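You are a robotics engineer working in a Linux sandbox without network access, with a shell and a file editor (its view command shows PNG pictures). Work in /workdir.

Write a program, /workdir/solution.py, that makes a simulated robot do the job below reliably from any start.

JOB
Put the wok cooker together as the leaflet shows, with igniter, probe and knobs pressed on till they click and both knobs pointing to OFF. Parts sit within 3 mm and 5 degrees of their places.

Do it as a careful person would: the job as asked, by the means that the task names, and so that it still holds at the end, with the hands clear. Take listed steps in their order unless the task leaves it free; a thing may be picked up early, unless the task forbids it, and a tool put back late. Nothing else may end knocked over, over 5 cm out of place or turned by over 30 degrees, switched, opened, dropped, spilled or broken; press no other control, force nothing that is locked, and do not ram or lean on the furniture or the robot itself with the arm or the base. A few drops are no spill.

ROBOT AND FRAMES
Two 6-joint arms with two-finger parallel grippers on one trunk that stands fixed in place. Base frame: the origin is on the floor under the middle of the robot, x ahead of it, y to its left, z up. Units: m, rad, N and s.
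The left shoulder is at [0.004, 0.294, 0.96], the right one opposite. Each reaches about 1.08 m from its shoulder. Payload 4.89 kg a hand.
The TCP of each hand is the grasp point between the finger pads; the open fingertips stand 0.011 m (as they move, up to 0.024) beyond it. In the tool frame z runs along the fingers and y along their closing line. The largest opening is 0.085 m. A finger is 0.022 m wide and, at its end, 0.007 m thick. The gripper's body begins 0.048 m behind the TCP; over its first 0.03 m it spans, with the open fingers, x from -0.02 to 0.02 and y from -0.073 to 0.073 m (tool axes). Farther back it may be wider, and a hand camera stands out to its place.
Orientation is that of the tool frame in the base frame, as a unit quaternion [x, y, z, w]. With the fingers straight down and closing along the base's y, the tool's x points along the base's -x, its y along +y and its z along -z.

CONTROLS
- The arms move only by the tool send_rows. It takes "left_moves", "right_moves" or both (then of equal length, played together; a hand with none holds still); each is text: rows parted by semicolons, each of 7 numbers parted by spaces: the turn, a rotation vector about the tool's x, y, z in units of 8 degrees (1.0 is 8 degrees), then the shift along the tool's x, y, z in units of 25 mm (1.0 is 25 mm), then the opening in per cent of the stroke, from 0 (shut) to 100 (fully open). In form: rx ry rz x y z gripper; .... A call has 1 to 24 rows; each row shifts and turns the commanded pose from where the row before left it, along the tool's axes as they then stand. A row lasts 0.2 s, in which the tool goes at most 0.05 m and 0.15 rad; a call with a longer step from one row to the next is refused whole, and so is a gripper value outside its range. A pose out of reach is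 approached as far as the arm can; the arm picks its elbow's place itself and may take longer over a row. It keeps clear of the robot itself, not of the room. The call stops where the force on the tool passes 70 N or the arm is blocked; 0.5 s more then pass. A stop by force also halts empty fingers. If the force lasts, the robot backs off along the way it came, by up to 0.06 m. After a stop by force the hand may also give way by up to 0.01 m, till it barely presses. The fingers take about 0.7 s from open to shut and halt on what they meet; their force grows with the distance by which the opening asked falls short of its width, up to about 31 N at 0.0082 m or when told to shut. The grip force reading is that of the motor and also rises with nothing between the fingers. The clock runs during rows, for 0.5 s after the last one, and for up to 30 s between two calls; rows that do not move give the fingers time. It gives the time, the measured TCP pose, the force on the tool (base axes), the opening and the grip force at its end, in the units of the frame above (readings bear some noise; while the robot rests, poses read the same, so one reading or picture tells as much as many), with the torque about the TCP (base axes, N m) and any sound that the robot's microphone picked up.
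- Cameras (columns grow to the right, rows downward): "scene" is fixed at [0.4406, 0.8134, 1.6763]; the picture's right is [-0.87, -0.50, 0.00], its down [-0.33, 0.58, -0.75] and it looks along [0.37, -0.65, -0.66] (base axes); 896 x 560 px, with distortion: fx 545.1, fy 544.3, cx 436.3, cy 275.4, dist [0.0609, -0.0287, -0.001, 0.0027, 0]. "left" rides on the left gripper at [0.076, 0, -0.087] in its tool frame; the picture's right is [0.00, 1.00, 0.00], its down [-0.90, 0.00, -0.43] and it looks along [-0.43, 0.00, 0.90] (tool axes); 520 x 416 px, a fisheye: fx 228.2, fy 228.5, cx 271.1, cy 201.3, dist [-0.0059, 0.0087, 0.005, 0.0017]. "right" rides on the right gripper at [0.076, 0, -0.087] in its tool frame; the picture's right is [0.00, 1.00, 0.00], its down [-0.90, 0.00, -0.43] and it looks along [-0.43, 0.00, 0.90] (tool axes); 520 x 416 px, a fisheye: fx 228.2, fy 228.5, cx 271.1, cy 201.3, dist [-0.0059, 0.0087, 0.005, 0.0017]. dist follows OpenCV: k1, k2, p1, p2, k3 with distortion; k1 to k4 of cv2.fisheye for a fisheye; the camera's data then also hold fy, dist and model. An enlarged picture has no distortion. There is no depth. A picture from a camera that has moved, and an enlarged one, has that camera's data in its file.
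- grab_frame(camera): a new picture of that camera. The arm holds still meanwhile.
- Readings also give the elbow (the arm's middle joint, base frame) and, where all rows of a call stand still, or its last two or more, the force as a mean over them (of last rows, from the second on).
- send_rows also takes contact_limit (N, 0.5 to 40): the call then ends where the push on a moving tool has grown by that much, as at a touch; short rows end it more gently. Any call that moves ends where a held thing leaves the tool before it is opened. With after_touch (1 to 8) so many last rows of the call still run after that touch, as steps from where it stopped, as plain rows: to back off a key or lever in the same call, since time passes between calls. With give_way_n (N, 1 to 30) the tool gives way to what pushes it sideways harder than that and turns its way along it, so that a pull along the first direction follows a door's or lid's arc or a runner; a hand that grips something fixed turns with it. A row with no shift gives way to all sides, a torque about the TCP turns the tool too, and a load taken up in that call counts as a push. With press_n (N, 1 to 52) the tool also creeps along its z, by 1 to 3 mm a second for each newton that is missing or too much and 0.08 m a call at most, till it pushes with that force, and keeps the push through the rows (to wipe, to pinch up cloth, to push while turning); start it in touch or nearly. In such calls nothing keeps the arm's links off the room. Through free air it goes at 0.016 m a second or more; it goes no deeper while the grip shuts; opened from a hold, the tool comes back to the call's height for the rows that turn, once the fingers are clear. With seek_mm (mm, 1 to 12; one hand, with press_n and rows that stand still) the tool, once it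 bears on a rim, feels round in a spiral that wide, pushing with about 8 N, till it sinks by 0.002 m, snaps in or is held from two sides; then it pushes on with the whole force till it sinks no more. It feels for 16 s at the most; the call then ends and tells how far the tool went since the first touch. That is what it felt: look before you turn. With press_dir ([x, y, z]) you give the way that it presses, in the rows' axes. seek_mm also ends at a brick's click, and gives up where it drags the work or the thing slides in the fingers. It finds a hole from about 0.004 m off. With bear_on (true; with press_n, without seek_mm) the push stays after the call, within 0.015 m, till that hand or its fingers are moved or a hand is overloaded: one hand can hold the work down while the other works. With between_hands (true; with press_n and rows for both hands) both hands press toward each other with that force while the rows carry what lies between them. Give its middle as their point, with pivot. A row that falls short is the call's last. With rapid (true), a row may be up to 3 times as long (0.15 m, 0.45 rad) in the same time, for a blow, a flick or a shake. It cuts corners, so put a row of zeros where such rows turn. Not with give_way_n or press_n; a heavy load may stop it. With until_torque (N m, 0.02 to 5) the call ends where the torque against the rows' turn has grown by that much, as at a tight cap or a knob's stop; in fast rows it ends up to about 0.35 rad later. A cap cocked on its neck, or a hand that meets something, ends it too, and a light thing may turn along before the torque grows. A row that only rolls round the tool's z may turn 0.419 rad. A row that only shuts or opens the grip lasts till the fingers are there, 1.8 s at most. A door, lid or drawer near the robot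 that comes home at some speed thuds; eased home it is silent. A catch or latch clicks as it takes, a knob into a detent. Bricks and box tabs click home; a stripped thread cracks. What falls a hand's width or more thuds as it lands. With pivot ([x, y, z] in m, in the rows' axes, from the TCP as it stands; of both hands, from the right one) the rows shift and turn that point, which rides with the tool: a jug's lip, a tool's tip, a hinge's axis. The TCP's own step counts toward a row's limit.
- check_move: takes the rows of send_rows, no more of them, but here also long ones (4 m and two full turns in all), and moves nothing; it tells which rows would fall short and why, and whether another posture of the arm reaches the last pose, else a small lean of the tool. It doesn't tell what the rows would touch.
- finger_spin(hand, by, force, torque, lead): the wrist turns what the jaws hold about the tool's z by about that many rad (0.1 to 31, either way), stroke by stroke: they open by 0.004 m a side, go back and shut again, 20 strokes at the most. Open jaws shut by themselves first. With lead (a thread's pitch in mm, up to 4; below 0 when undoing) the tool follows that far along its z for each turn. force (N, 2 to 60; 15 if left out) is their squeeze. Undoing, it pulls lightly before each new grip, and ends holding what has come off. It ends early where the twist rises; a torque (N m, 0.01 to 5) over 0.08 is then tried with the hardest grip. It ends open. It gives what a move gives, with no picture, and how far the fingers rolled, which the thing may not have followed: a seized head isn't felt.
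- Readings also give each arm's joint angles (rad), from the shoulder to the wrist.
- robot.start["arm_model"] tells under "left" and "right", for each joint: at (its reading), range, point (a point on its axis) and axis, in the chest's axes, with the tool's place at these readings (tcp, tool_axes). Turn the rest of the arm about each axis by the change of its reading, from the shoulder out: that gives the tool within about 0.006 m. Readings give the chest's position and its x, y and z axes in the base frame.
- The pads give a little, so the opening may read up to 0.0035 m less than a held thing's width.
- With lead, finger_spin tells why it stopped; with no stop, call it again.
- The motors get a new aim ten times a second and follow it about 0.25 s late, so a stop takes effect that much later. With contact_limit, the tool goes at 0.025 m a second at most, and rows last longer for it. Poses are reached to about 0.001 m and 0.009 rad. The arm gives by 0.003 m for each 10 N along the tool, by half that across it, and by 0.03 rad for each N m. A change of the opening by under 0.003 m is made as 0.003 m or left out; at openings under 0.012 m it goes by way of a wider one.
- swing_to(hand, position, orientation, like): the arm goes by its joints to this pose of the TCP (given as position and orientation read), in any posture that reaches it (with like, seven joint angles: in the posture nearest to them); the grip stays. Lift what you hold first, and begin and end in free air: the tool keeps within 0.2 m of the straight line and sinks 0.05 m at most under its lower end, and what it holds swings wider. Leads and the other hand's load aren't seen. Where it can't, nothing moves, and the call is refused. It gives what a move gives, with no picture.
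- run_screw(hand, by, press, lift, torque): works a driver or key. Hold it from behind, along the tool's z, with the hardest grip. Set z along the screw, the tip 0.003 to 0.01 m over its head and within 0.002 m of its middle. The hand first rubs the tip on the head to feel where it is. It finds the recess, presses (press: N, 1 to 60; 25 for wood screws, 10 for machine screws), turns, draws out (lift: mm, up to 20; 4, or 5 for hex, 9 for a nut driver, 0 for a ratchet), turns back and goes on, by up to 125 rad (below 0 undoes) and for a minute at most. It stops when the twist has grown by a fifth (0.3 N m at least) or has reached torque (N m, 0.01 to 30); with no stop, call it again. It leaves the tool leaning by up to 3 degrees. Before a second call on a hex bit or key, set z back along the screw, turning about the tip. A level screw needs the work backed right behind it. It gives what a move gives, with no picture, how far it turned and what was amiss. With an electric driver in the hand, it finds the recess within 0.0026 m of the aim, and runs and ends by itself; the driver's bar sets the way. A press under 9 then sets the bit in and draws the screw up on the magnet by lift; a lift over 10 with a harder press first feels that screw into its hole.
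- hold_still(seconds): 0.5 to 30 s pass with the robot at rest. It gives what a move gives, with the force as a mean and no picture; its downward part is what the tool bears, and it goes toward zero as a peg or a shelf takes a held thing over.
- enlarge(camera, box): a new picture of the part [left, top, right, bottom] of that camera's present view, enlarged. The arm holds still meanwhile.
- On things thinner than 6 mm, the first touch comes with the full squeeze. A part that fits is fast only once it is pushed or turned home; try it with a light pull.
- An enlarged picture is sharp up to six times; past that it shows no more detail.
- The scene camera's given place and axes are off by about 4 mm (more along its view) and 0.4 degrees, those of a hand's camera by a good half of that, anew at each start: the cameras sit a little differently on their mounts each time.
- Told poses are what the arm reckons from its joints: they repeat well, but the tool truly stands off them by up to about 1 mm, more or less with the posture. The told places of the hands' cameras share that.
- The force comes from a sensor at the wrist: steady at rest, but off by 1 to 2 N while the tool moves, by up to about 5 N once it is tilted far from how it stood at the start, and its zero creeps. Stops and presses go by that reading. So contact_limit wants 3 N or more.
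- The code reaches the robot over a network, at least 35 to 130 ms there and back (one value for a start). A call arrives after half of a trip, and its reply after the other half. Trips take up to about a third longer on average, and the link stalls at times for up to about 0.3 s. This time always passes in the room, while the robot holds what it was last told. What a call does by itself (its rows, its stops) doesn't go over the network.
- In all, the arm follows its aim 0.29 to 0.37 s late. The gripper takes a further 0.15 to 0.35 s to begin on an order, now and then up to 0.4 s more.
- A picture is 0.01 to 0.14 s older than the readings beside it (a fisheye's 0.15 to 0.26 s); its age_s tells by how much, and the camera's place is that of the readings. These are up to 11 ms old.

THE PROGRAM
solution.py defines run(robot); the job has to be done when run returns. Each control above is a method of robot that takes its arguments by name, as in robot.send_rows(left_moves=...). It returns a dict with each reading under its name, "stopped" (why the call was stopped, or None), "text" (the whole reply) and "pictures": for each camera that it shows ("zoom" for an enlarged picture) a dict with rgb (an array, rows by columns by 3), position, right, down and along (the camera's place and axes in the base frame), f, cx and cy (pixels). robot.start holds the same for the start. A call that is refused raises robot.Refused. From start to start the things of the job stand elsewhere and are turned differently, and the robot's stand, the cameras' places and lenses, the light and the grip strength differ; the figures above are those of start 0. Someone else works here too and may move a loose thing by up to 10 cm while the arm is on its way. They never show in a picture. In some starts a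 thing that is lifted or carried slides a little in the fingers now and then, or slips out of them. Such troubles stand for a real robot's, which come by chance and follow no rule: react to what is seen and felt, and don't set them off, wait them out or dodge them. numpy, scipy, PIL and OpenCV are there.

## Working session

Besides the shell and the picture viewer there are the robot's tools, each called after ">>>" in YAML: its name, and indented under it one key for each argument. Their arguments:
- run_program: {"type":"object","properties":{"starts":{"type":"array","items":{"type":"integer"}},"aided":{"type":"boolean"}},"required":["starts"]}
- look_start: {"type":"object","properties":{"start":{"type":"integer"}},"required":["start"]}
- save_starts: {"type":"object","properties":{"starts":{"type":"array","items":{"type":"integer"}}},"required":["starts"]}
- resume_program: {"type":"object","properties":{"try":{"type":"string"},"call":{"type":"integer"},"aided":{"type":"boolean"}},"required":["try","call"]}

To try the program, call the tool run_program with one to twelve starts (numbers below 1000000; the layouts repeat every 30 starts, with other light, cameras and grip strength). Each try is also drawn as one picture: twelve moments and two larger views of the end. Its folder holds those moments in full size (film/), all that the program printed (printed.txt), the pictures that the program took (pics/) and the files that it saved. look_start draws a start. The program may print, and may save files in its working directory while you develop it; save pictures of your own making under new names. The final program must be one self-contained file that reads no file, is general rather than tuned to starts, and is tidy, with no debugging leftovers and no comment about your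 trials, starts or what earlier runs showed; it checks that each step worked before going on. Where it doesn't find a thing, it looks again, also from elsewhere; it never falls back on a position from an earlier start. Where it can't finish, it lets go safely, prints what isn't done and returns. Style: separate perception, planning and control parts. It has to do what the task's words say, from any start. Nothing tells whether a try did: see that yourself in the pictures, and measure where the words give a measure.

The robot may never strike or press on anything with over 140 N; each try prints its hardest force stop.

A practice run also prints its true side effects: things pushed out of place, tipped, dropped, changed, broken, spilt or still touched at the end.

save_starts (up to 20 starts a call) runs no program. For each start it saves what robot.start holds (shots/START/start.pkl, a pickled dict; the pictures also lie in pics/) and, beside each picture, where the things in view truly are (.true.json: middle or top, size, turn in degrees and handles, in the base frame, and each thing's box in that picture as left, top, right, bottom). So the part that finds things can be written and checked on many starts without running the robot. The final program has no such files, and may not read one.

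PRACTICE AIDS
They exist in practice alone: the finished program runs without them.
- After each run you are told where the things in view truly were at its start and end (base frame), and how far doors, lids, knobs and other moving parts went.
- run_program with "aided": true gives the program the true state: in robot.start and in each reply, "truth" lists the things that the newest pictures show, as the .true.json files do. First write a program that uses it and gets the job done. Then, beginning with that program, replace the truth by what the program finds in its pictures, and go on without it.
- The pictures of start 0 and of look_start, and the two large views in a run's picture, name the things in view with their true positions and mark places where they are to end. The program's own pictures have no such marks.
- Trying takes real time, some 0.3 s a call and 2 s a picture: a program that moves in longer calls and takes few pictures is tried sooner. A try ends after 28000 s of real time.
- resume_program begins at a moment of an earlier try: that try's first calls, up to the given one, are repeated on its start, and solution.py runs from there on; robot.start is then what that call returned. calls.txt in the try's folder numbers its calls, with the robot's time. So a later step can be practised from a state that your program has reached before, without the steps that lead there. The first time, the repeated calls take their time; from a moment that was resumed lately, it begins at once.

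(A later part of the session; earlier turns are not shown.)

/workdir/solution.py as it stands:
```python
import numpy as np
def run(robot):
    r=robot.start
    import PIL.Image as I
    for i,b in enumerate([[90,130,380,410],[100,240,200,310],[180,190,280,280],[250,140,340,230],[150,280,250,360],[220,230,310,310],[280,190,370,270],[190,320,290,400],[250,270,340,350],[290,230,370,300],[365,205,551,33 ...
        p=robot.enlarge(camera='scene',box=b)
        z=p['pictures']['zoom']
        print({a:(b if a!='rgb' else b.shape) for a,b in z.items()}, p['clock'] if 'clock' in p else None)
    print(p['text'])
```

>>> run_program:
  starts: [0]

```text
start 0: the program ran to its end; ended at 2 s after 14 calls; force stops 0; side effects: none; picture: runs/003_start0/film.png
truly, at the start (base frame, m): wok cooker body middle [0.845, 0.038, 0.945], turned -91.0 degrees; drip bowl middle [0.792, 0.445, 0.92], turned -90.0 degrees; large grey crown middle [0.863, 0.25, 0.922], turned 179.0 degrees; small brass crown middle [0.679, 0.241, 0.923], turned -128.0 degrees; black flame ring middle [0.791, -0.187, 0.918], turned -90.0 degrees; black flame cap middle [0.839, -0.307, 0.92], turned -94.0 degrees; wok support finger middle [0.862, -0.402, 0.944], turned 151.0 degrees; wok support finger middle [0.782, -0.388, 0.944], turned -90.0 degrees; wok support finger middle [0.685, -0.365, 0.944], turned -173.0 degrees; wok support finger middle [0.659, -0.273, 0.944], turned -112.0 degrees; white igniter middle [0.808, 0.333, 0.919], turned 148.0 degrees; copper flame probe middle [0.671, 0.404, 0.919], turned 6.0 degrees; black gas knob middle [0.678, -0.142, 0.924], turned -90.0 degrees; black gas knob middle [0.729, -0.293, 0.924], turned 158.0 degrees; small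 drying board middle [0.755, -0.285, 0.906], turned -90.0 degrees
truly, at the end (base frame, m): wok cooker body middle [0.845, 0.038, 0.945], turned -91.0 degrees; drip bowl middle [0.792, 0.445, 0.92], turned -90.0 degrees; large grey crown middle [0.863, 0.25, 0.922], turned 179.0 degrees; small brass crown middle [0.679, 0.241, 0.923], turned -128.0 degrees; black flame ring middle [0.791, -0.187, 0.918], turned -90.0 degrees; black flame cap middle [0.839, -0.307, 0.92], turned -94.0 degrees; wok support finger middle [0.862, -0.402, 0.944], turned 151.0 degrees; wok support finger middle [0.782, -0.388, 0.944], turned -90.0 degrees; wok support finger middle [0.685, -0.365, 0.944], turned -173.0 degrees; wok support finger middle [0.659, -0.273, 0.944], turned -112.0 degrees; white igniter middle [0.808, 0.333, 0.919], turned 148.0 degrees; copper flame probe middle [0.671, 0.404, 0.919], turned 6.0 degrees; black gas knob middle [0.678, -0.142, 0.924], turned -90.0 degrees; black gas knob middle [0.729, -0.293, 0.924], turned 158.0 degrees; small drying board middle [0.755, -0.285, 0.906], turned -90.0 degrees
.6637]), 'f': 3854.8, 'cx': 2105.5, 'cy': -33.0, 'age_s': 0.088, 'rgb': (563, 896, 3)} None
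{'position': array([0.4406, 0.8134, 1.6763]), 'right': array([-0.8673, -0.4979,  0.    ]), 'down': array([-0.3304,  0.5756, -0.748 ]), 'along': array([ 0.3724, -0.6487, -0.6637]), 'f': 3839.4, 'cx': 1649.1, 'cy': 319.3, 'age_s': 0.075, 'rgb': (563, 896, 3)} None
{'position': array([0.4406, 0.8134, 1.6763]), 'right': array([-0.8673, -0.4979,  0.    ]), 'down': array([-0.3304,  0.5756, -0.748 ]), 'along': array([ 0.3724, -0.6487, -0.6637]), 'f': 3839.4, 'cx': 1230.4, 'cy': 600.9, 'age_s': 0.096, 'rgb': (563, 896, 3)} None
{'position': array([0.4406, 0.8134, 1.6763]), 'right': array([-0.8673, -0.4979,  0.    ]), 'down': array([-0.3304,  0.5756, -0.748 ]), 'along': array([ 0.3724, -0.6487, -0.6637]), 'f': 3847.0, 'cx': 1824.8, 'cy': -313.4, 'age_s': 0.093, 'rgb': (563, 896, 3)} None
{'position': array([0.4406, 0.8134, 1.6763]), 'right': array([-0.8673, -0.4979,  0.    ]), 'down': array([-0.3304,  0.5756, -0.748 ]), 'along': array([ 0.3724, -0.6487, -0.6637]), 'f': 3839.4, 'cx': 1440.3, 'cy': 37.7, 'age_s': 0.07, 'rgb': (563, 896, 3)} None
{'position': array([0.4406, 0.8134, 1.6763]), 'right': array([-0.8673, -0.4979,  0.    ]), 'down': array([-0.3304,  0.5756, -0.748 ]), 'along': array([ 0.3724, -0.6487, -0.6637]), 'f': 4384.1, 'cx': 1301.4, 'cy': 365.3, 'age_s': 0.09, 'rgb': (563, 896, 3)} None
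{'position': array([0.4406, 0.8134, 1.6763]), 'right': array([-0.8673, -0.4979,  0.    ]), 'down': array([-0.3304,  0.5756, -0.748 ]), 'along': array([ 0.3724, -0.6487, -0.6637]), 'f': 2291.7, 'cx': 357.8, 'cy': 295.7, 'age_s': 0.068, 'rgb': (563, 896, 3)} None
{'position': array([0.4406, 0.8134, 1.6763]), 'right': array([-0.8673, -0.4979,  0.    ]), 'down': array([-0.3304,  0.5756, -0.748 ]), 'along': array([ 0.3724, -0.6487, -0.6637]), 'f': 6130.6, 'cx': 293.8, 'cy': 623.5, 'age_s': 0.088, 'rgb': (563, 896, 3)} None
{'position': array([0.4406, 0.8134, 1.6763]), 'right': array([-0.8673, -0.4979,  0.    ]), 'down': array([-0.3304,  0.5756, -0.748 ]), 'along': array([ 0.3724, -0.6487, -0.6637]), 'f': 2415.9, 'cx': 604.0, 'cy': -330.3, 'age_s': 0.065, 'rgb': (563, 896, 3)} None
{'position': array([0.4406, 0.8134, 1.6763]), 'right': array([-0.8673, -0.4979,  0.    ]), 'down': array([-0.3304,  0.5756, -0.748 ]), 'along': array([ 0.3724, -0.6487, -0.6637]), 'f': 2484.9, 'cx': -70.6, 'cy': 614.6, 'age_s': 0.076, 'rgb': (563, 896, 3)} None
4.56 times; it has an f, cx and cy of its own
```

```bash
cd /workdir; ls -R runs/003_start0; cat runs/003_start0/calls.txt; python3 - <<'E'
import cv2,numpy as np,glob
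fs=sorted(glob.glob('/workdir/runs/003_start0/pics/*zoom*.png'))
print(fs)
ims=[cv2.imread(f) for f in fs]
cv2.imwrite('/tmp/m.png',np.vstack([np.hstack(ims[i:i+2]) for i in (0,2,4)]))
cv2.imwrite('/tmp/m2.png',np.vstack([np.hstack(ims[i:i+2]) for i in (6,8)]))
cv2.imwrite('/tmp/m3.png',np.vstack([np.hstack(ims[i:i+2]) for i in (10,12)]))
E
```

```text
runs/003_start0:
calls.txt
film
film.png
pics
printed.txt
solution.py

runs/003_start0/film:
00_0s.png
01_0s.png
02_0s.png
03_0s.png
04_0s.png
05_0s.png
06_2s.png
07_2s.png
08_2s.png
09_2s.png
10_2s.png
11_2s.png

runs/003_start0/pics:
000_left.json
000_left.png
000_right.json
000_right.png
000_scene.json
000_scene.png
001_zoom.json
001_zoom.png
002_zoom.json
002_zoom.png
003_zoom.json
003_zoom.png
004_zoom.json
004_zoom.png
005_zoom.json
005_zoom.png
006_zoom.json
006_zoom.png
007_zoom.json
007_zoom.png
008_zoom.json
008_zoom.png
009_zoom.json
009_zoom.png
010_zoom.json
010_zoom.png
011_zoom.json
011_zoom.png
012_zoom.json
012_zoom.png
013_zoom.json
013_zoom.png
014_zoom.json
014_zoom.png
1 0.1 s enlarge
2 0.4 s enlarge
3 0.5 s enlarge
4 0.6 s enlarge
5 0.7 s enlarge
6 0.8 s enlarge
7 0.9 s enlarge
8 1.1 s enlarge
9 1.2 s enlarge
10 1.3 s enlarge
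11 1.4 s enlarge
12 1.5 s enlarge
13 1.6 s enlarge
14 1.7 s enlarge
['/workdir/runs/003_start0/pics/001_zoom.png', '/workdir/runs/003_start0/pics/002_zoom.png', '/workdir/runs/003_start0/pics/003_zoom.png', '/workdir/runs/003_start0/pics/004_zoom.png', '/workdir/runs/003_start0/pics/005_zoom.png', '/workdir/runs/003_start0/pics/006_zoom.png', '/workdir/runs/003_start0/pics/007_zoom.png', '/workdir/runs/003_start0/pics/008_zoom.png', '/workdir/runs/003_start0/pics/009_zoom.png', '/workdir/runs/003_start0/pics/010_zoom.png', '/workdir/runs/003_start0/pics/011_zoom.png', '/workdir/runs/003_start0/pics/012_zoom.png', '/workdir/runs/003_start0/pics/013_zoom.png', '/workdir/runs/003_start0/pics/014_zoom.png']
```

View /tmp/m.png

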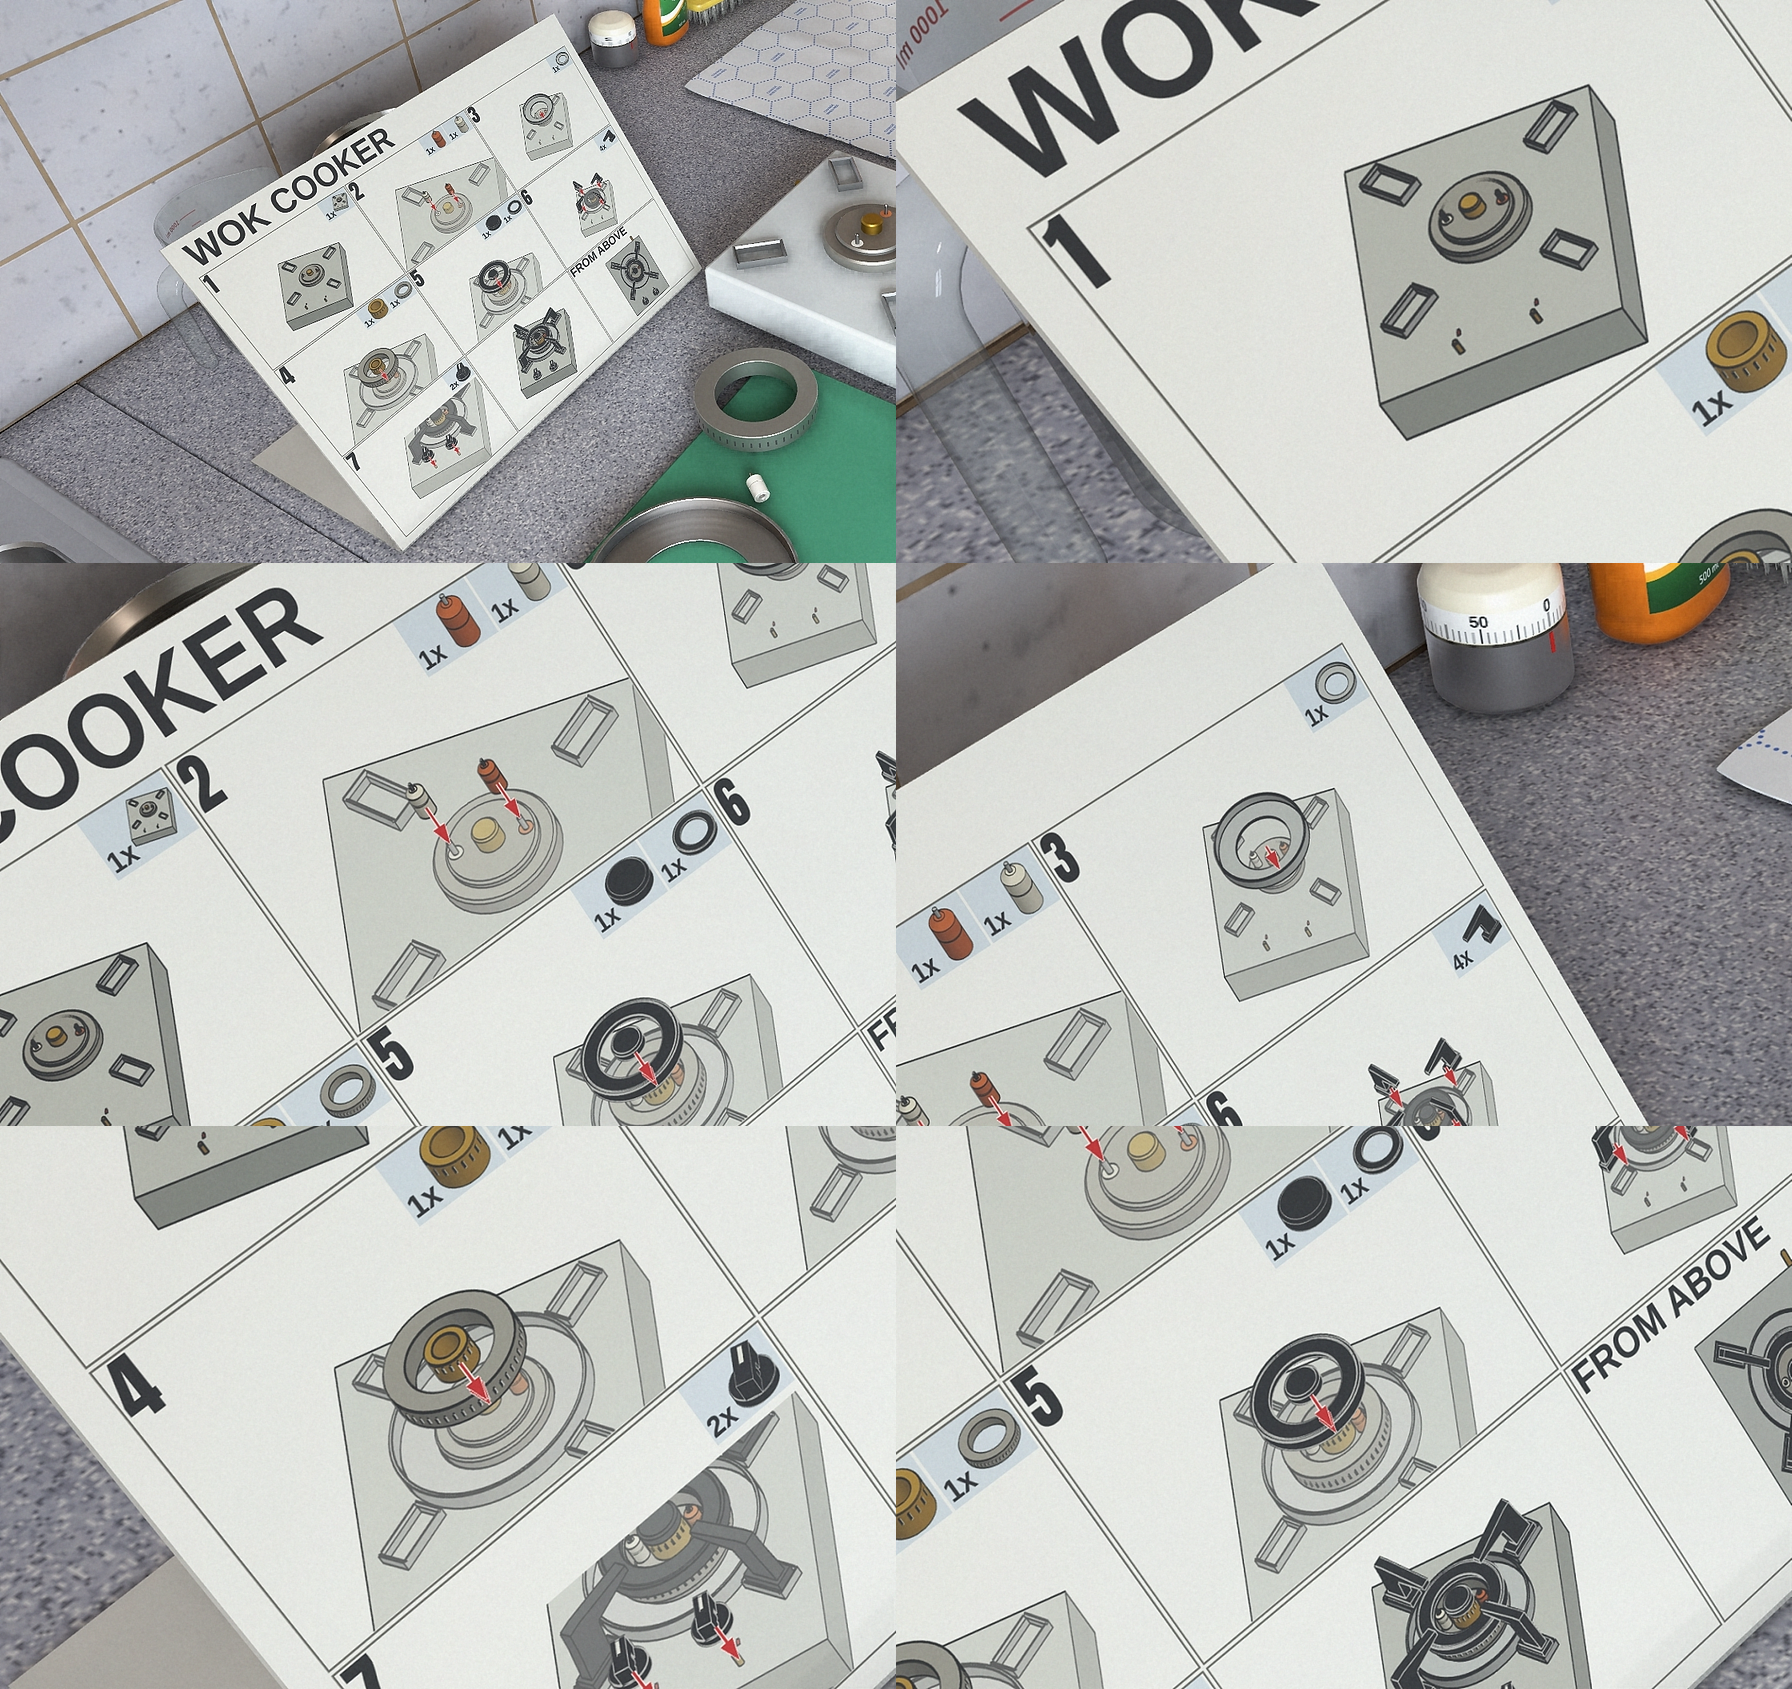

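View /tmp/m2.png

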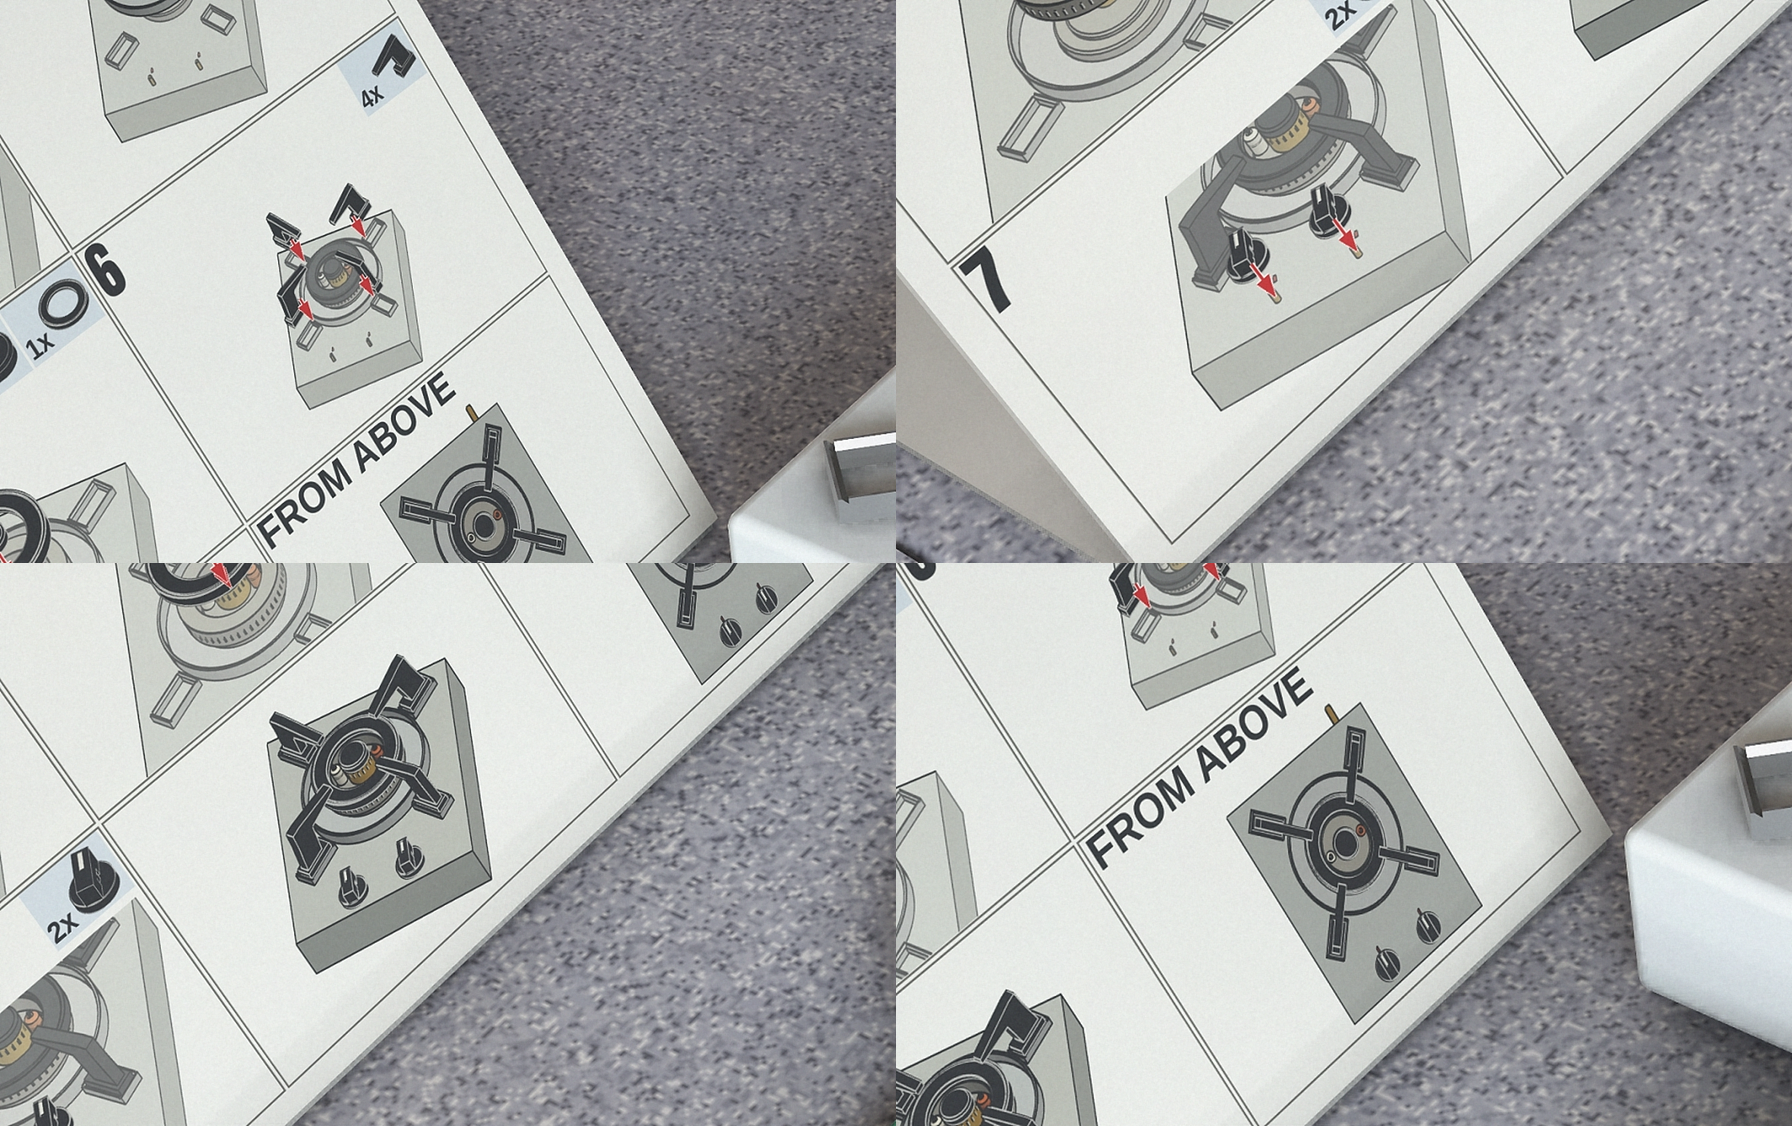

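View /tmp/m3.png

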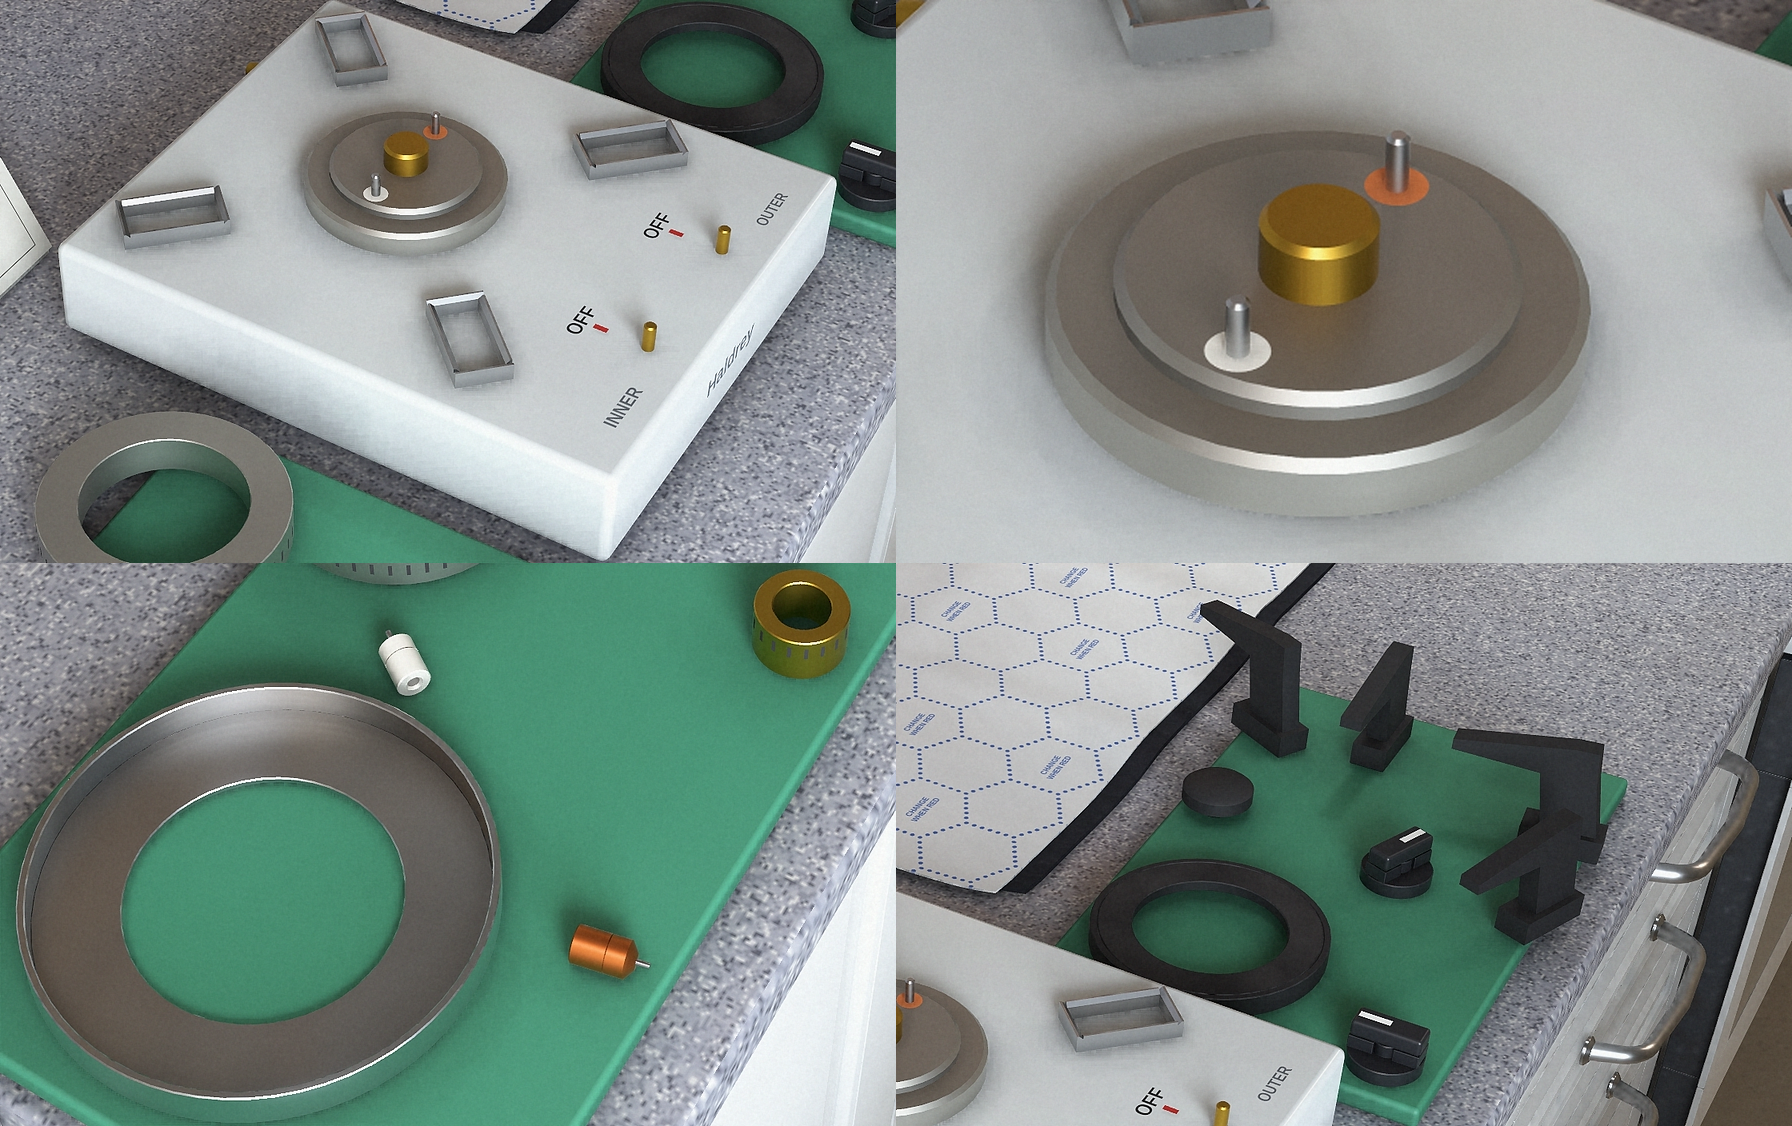

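View /workdir/runs/003_start0/film.png

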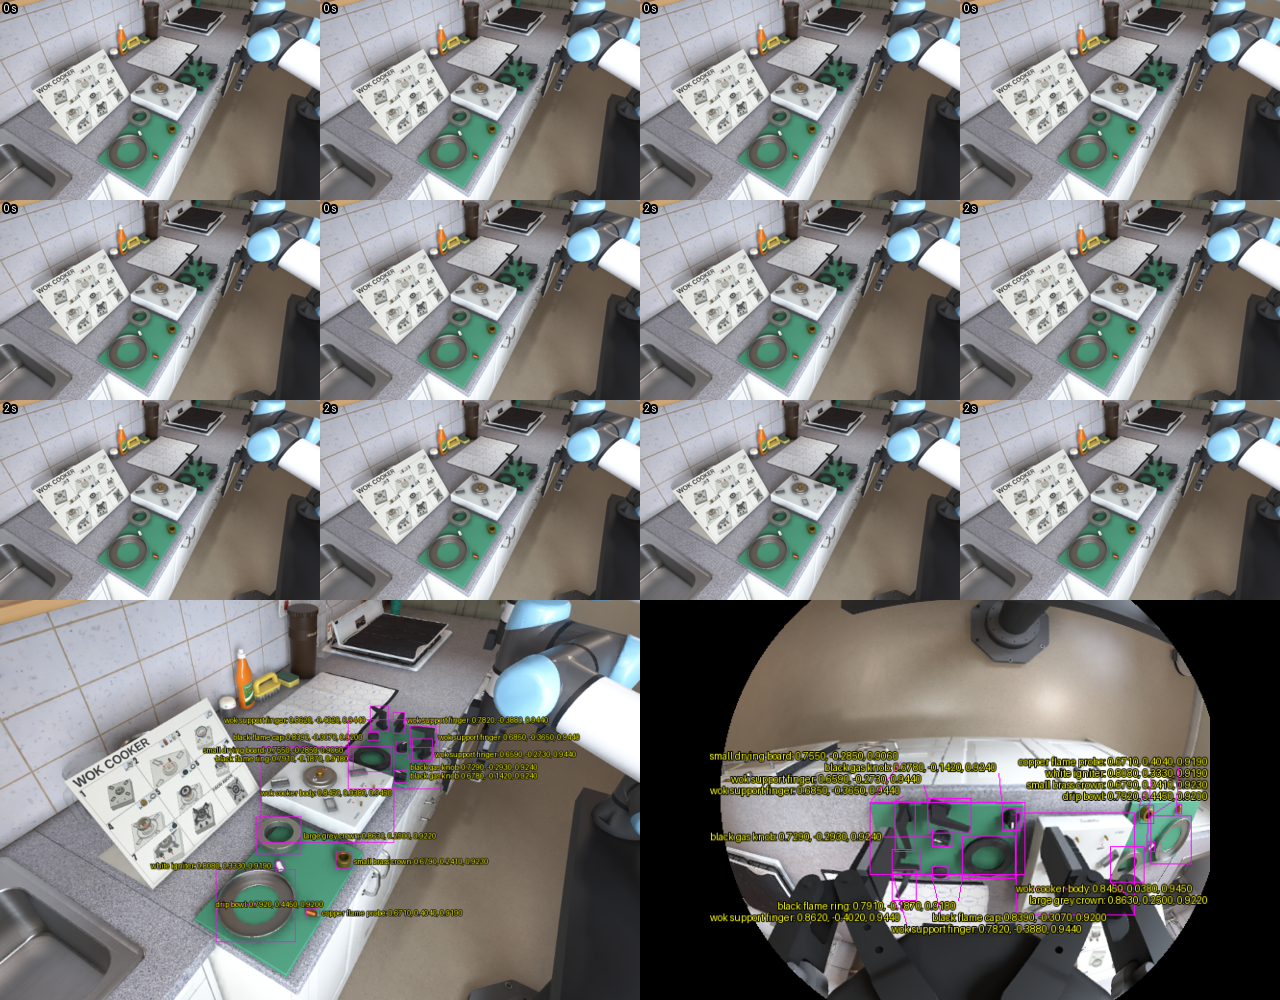

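```bash
cd /workdir; python3 - <<'E'
import cv2,numpy as np,json
out=[]
for i in (11,27,20,13,10,7,25,8):
    im=cv2.imread(f'/workdir/shots/{i}/pics/000_scene.png')
    T=json.load(open(f'shots/{i}/pics/000_scene.true.json'))['things']
    b=np.array([t['box'] for t in T]); x0,y0=b[:,:2].min(0); x1,y1=b[:,2:].max(0)
    cx,cy=(x0+x1)/2,(y0+y1)/2; h=max(x1-x0,y1-y0)/2+25
    s=440/(2*h)
    M=np.array([[s,0,220-s*cx],[0,s,220-s*cy]])
    o=cv2.warpAffine(im,M,(440,440),flags=cv2.INTER_CUBIC); cv2.putText(o,str(i),(5,25),0,0.8,(0,0,255),2)
    out.append(o)
cv2.imwrite('/tmp/m.png',np.vstack([np.hstack(out[:4]),np.hstack(out[4:])]))
E
```

```text
(no output)
```

View /tmp/m.png

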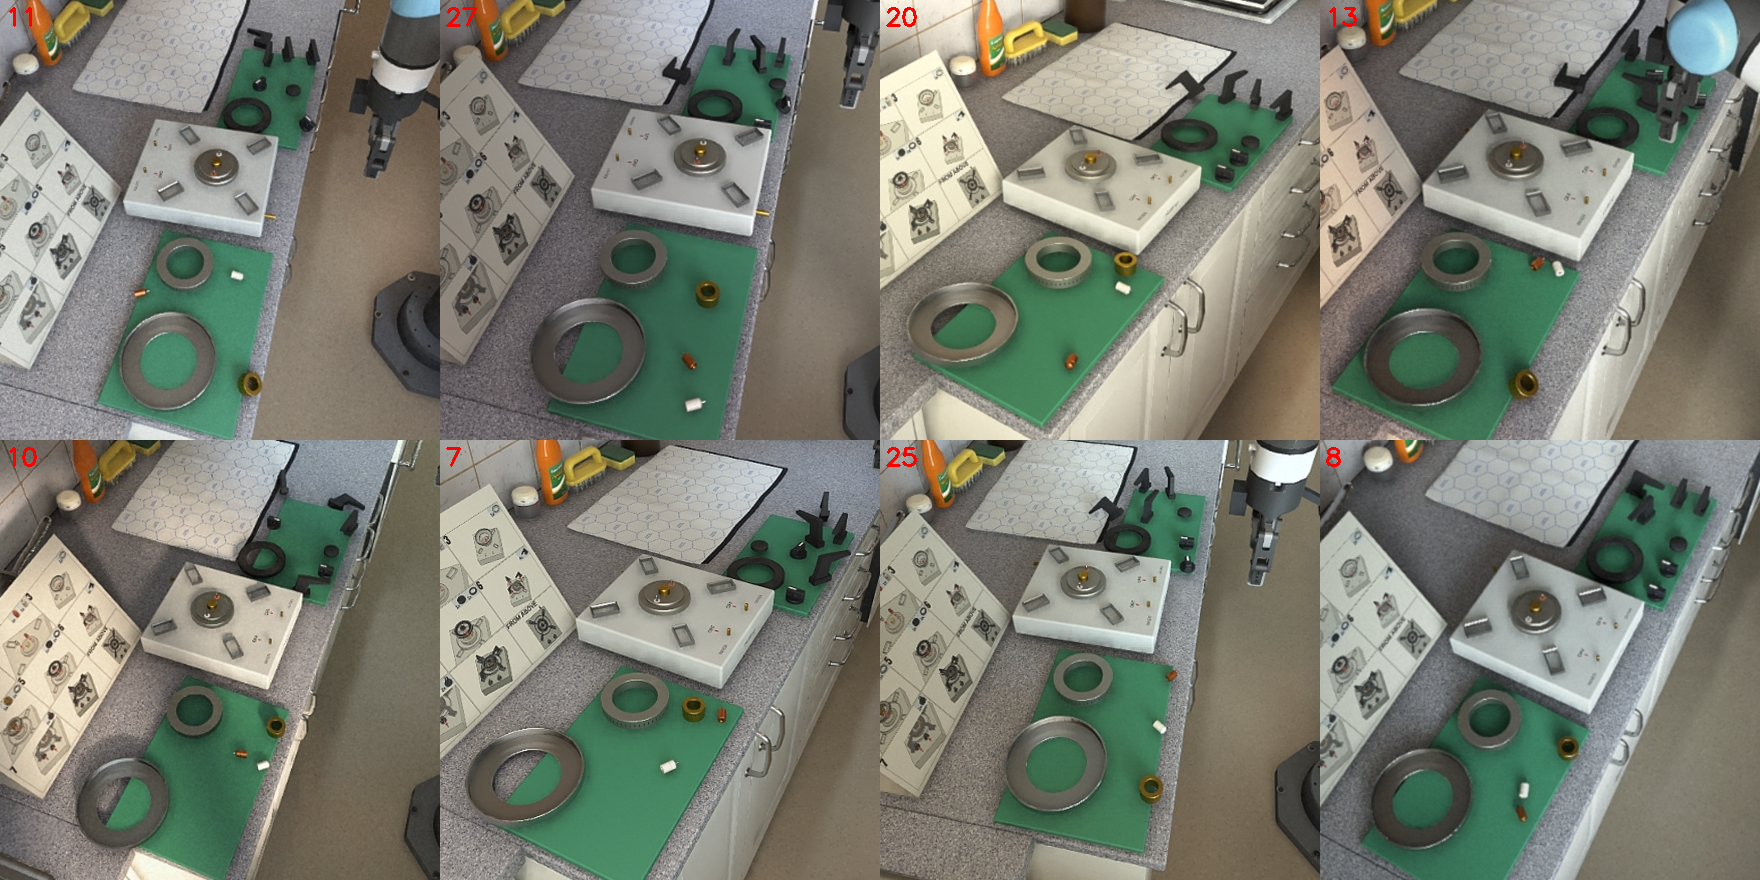

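```bash
mkdir -p /workdir/dev; cd /workdir; cat > dev/base0.py <<'E'
import numpy as np, cv2, pickle, time
from scipy.spatial.transform import Rotation as Rot
def unit(v):
    v=np.asarray(v,float); return v/np.linalg.norm(v)
def pose(R=np.eye(3),p=(0,0,0)):
    T=np.eye(4); T[:3,:3]=R; T[:3,3]=p; return T
def rv(v): return Rot.from_rotvec(v).as_matrix()
DOWN=np.diag([-1.,1,-1])
CAM=np.array([0.076,0,-0.087])
class Arm:
    def __init__(s,robot,side):
        s.r=robot; s.side=side; s.take(robot.start); s.grip=100
    def take(s,r):
        s.last=r
        if s.side+'_position' in r:
            s.T=pose(Rot.from_quat(r[s.side+'_orientation']).as_matrix(),r[s.side+'_position'])
    def rows(s,path,grip=None,**kw):
        if grip is not None: s.grip=grip
        T=s.T; rows=[]
        for G in path:
            D=np.linalg.inv(T)@G
            w=Rot.from_matrix(D[:3,:3]).as_rotvec()
            n=int(max(1,np.ceil(np.linalg.norm(w)/0.14),np.ceil(np.linalg.norm(D[:3,3])/kw.get('step',0.045))))
            P=np.eye(4)
            for i in range(1,n+1):
                Q=pose(rv(w*i/n),D[:3,3]*i/n); d=np.linalg.inv(P)@Q; P=Q
                rows.append(' '.join('%.4f'%x for x in [*Rot.from_matrix(d[:3,:3]).as_rotvec()/np.radians(8),*d[:3,3]/0.025,s.grip]))
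            T=G
        kw.pop('step',None)
        return rows,kw
    def go(s,*path,grip=None,**kw):
        rows,kw=s.rows(path,grip,**kw)
        for i in range(0,len(rows),24):
            r=s.r.send_rows(**{s.side+'_moves':';'.join(rows[i:i+24])},**kw); s.take(r)
            if r['stopped']: print('STOPPED',r['stopped']); break
        return r
    def look_pose(s,target,dist,R,off=0):
        a=np.radians(25.4-off); d=R@np.array([-np.sin(a),0,np.cos(a)])
        return pose(R,np.array(target)-dist*d-R@CAM)
    def zoom(s,box):
        r=s.r.enlarge(camera=s.side,box=[int(b) for b in box]); return r['pictures']['zoom']
E
cat dev/base0.py > solution.py; cat >> solution.py <<'E'
def run(robot):
    L=Arm(robot,'left')
    t0=time.time()
    G=L.look_pose([0.75,0.33,0.92],0.3,DOWN,10)
    r=L.go(G); print(r['text']); print(G, list(r.keys()), list(r['pictures'].keys()),time.time()-t0)
    r=robot.grab_frame(camera='left'); print(r['text'],list(r.keys()),time.time()-t0)
    for b in ([0,0,520,416],[130,50,410,274],[221,121,321,201],[100,50,200,250]):
        r=robot.enlarge(camera='left',box=b); z=r['pictures']['zoom']
        print(r['text'],{a:(b if a!='rgb' else b.shape) for a,b in z.items()},time.time()-t0)
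    r=L.go(L.T,grip=0); print(r['text'])
    r=robot.grab_frame(camera='left')
    r=robot.check_move(left_moves='0 0 0 -20 0 0 100'); print(r)
    r=robot.grab_frame(camera='scene')
E
```

```text
(no output)
```

>>> run_program:
  starts: [0]

```text
start 0: the program ran to its end; ended at 5 s after 10 calls; force stops 0; side effects: none; picture: runs/004_start0/film.png
truly, at the start (base frame, m): wok cooker body middle [0.845, 0.038, 0.945], turned -91.0 degrees; drip bowl middle [0.792, 0.445, 0.92], turned -90.0 degrees; large grey crown middle [0.863, 0.25, 0.922], turned 179.0 degrees; small brass crown middle [0.679, 0.241, 0.923], turned -128.0 degrees; black flame ring middle [0.791, -0.187, 0.918], turned -90.0 degrees; black flame cap middle [0.839, -0.307, 0.92], turned -94.0 degrees; wok support finger middle [0.862, -0.402, 0.944], turned 151.0 degrees; wok support finger middle [0.782, -0.388, 0.944], turned -90.0 degrees; wok support finger middle [0.685, -0.365, 0.944], turned -173.0 degrees; wok support finger middle [0.659, -0.273, 0.944], turned -112.0 degrees; white igniter middle [0.808, 0.333, 0.919], turned 148.0 degrees; copper flame probe middle [0.671, 0.404, 0.919], turned 6.0 degrees; black gas knob middle [0.678, -0.142, 0.924], turned -90.0 degrees; black gas knob middle [0.729, -0.293, 0.924], turned 158.0 degrees; small drying board middle [0.755, -0.285, 0.906], turned -90.0 degrees
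truly, at the end (base frame, m): wok cooker body middle [0.845, 0.038, 0.945], turned -91.0 degrees; drip bowl middle [0.792, 0.445, 0.92], turned -90.0 degrees; large grey crown middle [0.863, 0.25, 0.922], turned 179.0 degrees; small brass crown middle [0.679, 0.241, 0.923], turned -128.0 degrees; black flame ring middle [0.791, -0.187, 0.918], turned -90.0 degrees; black flame cap middle [0.839, -0.307, 0.92], turned -94.0 degrees; wok support finger middle [0.862, -0.402, 0.944], turned 151.0 degrees; wok support finger middle [0.782, -0.388, 0.944], turned -90.0 degrees; wok support finger middle [0.685, -0.365, 0.944], turned -173.0 degrees; wok support finger middle [0.659, -0.273, 0.944], turned -112.0 degrees; white igniter middle [0.808, 0.333, 0.919], turned 148.0 degrees; copper flame probe middle [0.671, 0.404, 0.919], turned 6.0 degrees; black gas knob middle [0.678, -0.142, 0.924], turned -90.0 degrees; black gas knob middle [0.729, -0.293, 0.924], turned 158.0 degrees; large drying board middle [0.77, 0.362, 0.906], turned -90.0 degrees; cooker leaflet middle [1.125, 0.32, 1.033], turned -90.0 degrees
it has an f, cx and cy of its own {'position': array([0.671 , 0.331 , 1.2082]), 'right': array([ 0.0016,  1.    , -0.0011]), 'down': array([ 0.9032, -0.001 ,  0.4292]), 'along': array([ 0.4292, -0.0017, -0.9032]), 'f': 121.3, 'cx': 259.8, 'cy': 259.8, 'age_s': 0.2, 'rgb': (520, 520, 3)} 6.325190305709839
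1.33 times; it has an f, cx and cy of its own {'position': array([0.6706, 0.3307, 1.2087]), 'right': array([ 2.e-03,  1.e+00, -7.e-04]), 'down': array([ 0.9029, -0.0015,  0.4299]), 'along': array([ 0.4299, -0.0014, -0.9029]), 'f': 304.2, 'cx': 262.6, 'cy': 342.4, 'age_s': 0.2, 'rgb': (520, 520, 3)} 7.686237812042236
4.89 times; it has an f, cx and cy of its own {'position': array([0.6707, 0.3307, 1.2086]), 'right': array([ 1.9e-03,  1.0e+00, -5.0e-04]), 'down': array([ 0.9028, -0.0015,  0.43  ]), 'along': array([ 0.43  , -0.0013, -0.9028]), 'f': 1116.4, 'cx': 260.4, 'cy': 469.0, 'age_s': 0.19, 'rgb': (520, 520, 3)} 8.825230121612549
1.78 times; it has an f, cx and cy of its own {'position': array([0.6707, 0.3307, 1.2085]), 'right': array([ 1.9e-03,  1.0e+00, -4.0e-04]), 'down': array([ 0.9028, -0.0015,  0.43  ]), 'along': array([ 0.43  , -0.0012, -0.9028]), 'f': 405.7, 'cx': 558.8, 'cy': 410.4, 'age_s': 0.201, 'rgb': (520, 520, 3)} 10.321969985961914
clock: 4.7
left_position: [0.7458, 0.3306, 1.1216]
left_orientation: [0.001, 1.0, 0.0, 0.0]
left_force: [-1.0, -0.2, -0.8]
left_mean force: [-0.87, -0.3, -1.0]
left_ft_torque: [0.02, -0.16, 0.0]
left_opening: 0.0
left_grip_force: 24.9
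left_joint angles: [-0.065, 0.456, 0.0, 1.059, 1.515, 1.571, -0.066]
left_elbow: [0.2468, 0.4251, 1.342]
right_position: [0.5114, -0.2309, 1.2237]
right_orientation: [0.0, 1.0, 0.0, -0.001]
right_force: [-0.3, -0.1, -0.1]
right_mean force: [-0.28, 0.03, -0.09]
right_ft_torque: [0.02, -0.04, 0.0]
right_opening: 0.0853
right_grip_force: 0.1
right_joint angles: [0.119, -0.03, 0.0, 1.391, 1.36, 1.571, 0.119]
right_elbow: [0.047, -0.415, 1.385]
left joints allow a turn about the tool's z of: [2.967, -2.967]
chest position: [-0.0002, 0.0001, 0.9601]
chest axes: [[1.0, 0.0, 0.0], [0.0, 1.0, 0.0], [0.0, 0.0, 1.0]]
{'stopped': None, 'text': 'left hand would fall short: row 1 (row 1: joint 3 at its end (1 is at the shoulder); short by 0.369 m and 0.0 rad; no clear posture reaches the last pose from here)', 'left hand would fall short': 'row 1 (row 1: joint 3 at its end (1 is at the shoulder); short by 0.369 m and 0.0 rad; no clear posture reaches the last pose from here)', 'pictures': {}}
```

```bash
cd /workdir; d=$(ls -d runs/* | tail -1); cat $d/printed.txt; ls $d/pics
```

```text
clock: 2.5
left_position: [0.7457, 0.3309, 1.1219]
left_orientation: [0.001, 1.0, -0.001, -0.001]
left_force: [-1.3, -0.4, -0.5]
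left_ft_torque: [0.03, -0.19, 0.0]
left_opening: 0.0853
left_grip_force: 0.0
left_joint angles: [-0.066, 0.457, 0.0, 1.056, 1.511, 1.569, -0.068]
left_elbow: [0.2479, 0.4261, 1.3412]
right_position: [0.5111, -0.231, 1.2239]
right_orientation: [0.0, 1.0, 0.0, -0.001]
right_force: [-0.2, 0.0, -0.1]
right_ft_torque: [0.0, -0.03, 0.0]
right_opening: 0.0853
right_grip_force: 0.1
right_joint angles: [0.12, -0.03, 0.0, 1.391, 1.36, 1.571, 0.119]
right_elbow: [0.047, -0.415, 1.385]
left joints allow a turn about the tool's z of: [2.967, -2.967]
chest position: [-0.0003, 0.0, 0.9601]
chest axes: [[1.0, 0.0, 0.0002], [0.0, 1.0, 0.0001], [-0.0002, -0.0001, 1.0]]
[[-1.          0.          0.          0.74633316]
 [ 0.          1.          0.          0.33      ]
 [ 0.          0.         -1.          1.12222862]
 [ 0.          0.          0.          1.        ]] ['stopped', 'text', 'clock', 'left_position', 'left_orientation', 'left_force', 'left_ft_torque', 'left_opening', 'left_grip_force', 'left_joint angles', 'left_elbow', 'right_position', 'right_orientation', 'right_force', 'right_ft_torque', 'right_opening', 'right_grip_force', 'right_joint angles', 'right_elbow', "left joints allow a turn about the tool's z of", 'chest position', 'chest axes', 'pictures'] [] 3.058868169784546
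taken ['stopped', 'text', 'taken', 'pictures'] 4.884738206863403
0.53 times; it has an f, cx and cy of its own {'position': array([0.671 , 0.331 , 1.2082]), 'right': array([ 0.0016,  1.    , -0.0011]), 'down': array([ 0.9032, -0.001 ,  0.4292]), 'along': array([ 0.4292, -0.0017, -0.9032]), 'f': 121.3, 'cx': 259.8, 'cy': 259.8, 'age_s': 0.2, 'rgb': (520, 520, 3)} 6.325190305709839
1.33 times; it has an f, cx and cy of its own {'position': array([0.6706, 0.3307, 1.2087]), 'right': array([ 2.e-03,  1.e+00, -7.e-04]), 'down': array([ 0.9029, -0.0015,  0.4299]), 'along': array([ 0.4299, -0.0014, -0.9029]), 'f': 304.2, 'cx': 262.6, 'cy': 342.4, 'age_s': 0.2, 'rgb': (520, 520, 3)} 7.686237812042236
4.89 times; it has an f, cx and cy of its own {'position': array([0.6707, 0.3307, 1.2086]), 'right': array([ 1.9e-03,  1.0e+00, -5.0e-04]), 'down': array([ 0.9028, -0.0015,  0.43  ]), 'along': array([ 0.43  , -0.0013, -0.9028]), 'f': 1116.4, 'cx': 260.4, 'cy': 469.0, 'age_s': 0.19, 'rgb': (520, 520, 3)} 8.825230121612549
1.78 times; it has an f, cx and cy of its own {'position': array([0.6707, 0.3307, 1.2085]), 'right': array([ 1.9e-03,  1.0e+00, -4.0e-04]), 'down': array([ 0.9028, -0.0015,  0.43  ]), 'along': array([ 0.43  , -0.0012, -0.9028]), 'f': 405.7, 'cx': 558.8, 'cy': 410.4, 'age_s': 0.201, 'rgb': (520, 520, 3)} 10.321969985961914
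clock: 4.7
left_position: [0.7458, 0.3306, 1.1216]
left_orientation: [0.001, 1.0, 0.0, 0.0]
left_force: [-1.0, -0.2, -0.8]
left_mean force: [-0.87, -0.3, -1.0]
left_ft_torque: [0.02, -0.16, 0.0]
left_opening: 0.0
left_grip_force: 24.9
left_joint angles: [-0.065, 0.456, 0.0, 1.059, 1.515, 1.571, -0.066]
left_elbow: [0.2468, 0.4251, 1.342]
right_position: [0.5114, -0.2309, 1.2237]
right_orientation: [0.0, 1.0, 0.0, -0.001]
right_force: [-0.3, -0.1, -0.1]
right_mean force: [-0.28, 0.03, -0.09]
right_ft_torque: [0.02, -0.04, 0.0]
right_opening: 0.0853
right_grip_force: 0.1
right_joint angles: [0.119, -0.03, 0.0, 1.391, 1.36, 1.571, 0.119]
right_elbow: [0.047, -0.415, 1.385]
left joints allow a turn about the tool's z of: [2.967, -2.967]
chest position: [-0.0002, 0.0001, 0.9601]
chest axes: [[1.0, 0.0, 0.0], [0.0, 1.0, 0.0], [0.0, 0.0, 1.0]]
{'stopped': None, 'text': 'left hand would fall short: row 1 (row 1: joint 3 at its end (1 is at the shoulder); short by 0.369 m and 0.0 rad; no clear posture reaches the last pose from here)', 'left hand would fall short': 'row 1 (row 1: joint 3 at its end (1 is at the shoulder); short by 0.369 m and 0.0 rad; no clear posture reaches the last pose from here)', 'pictures': {}}
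000_left.json
000_left.png
000_right.json
000_right.png
000_scene.json
000_scene.png
002_left.json
002_left.png
003_zoom.json
003_zoom.png
004_zoom.json
004_zoom.png
005_zoom.json
005_zoom.png
006_zoom.json
006_zoom.png
008_left.json
008_left.png
010_scene.json
010_scene.png
```

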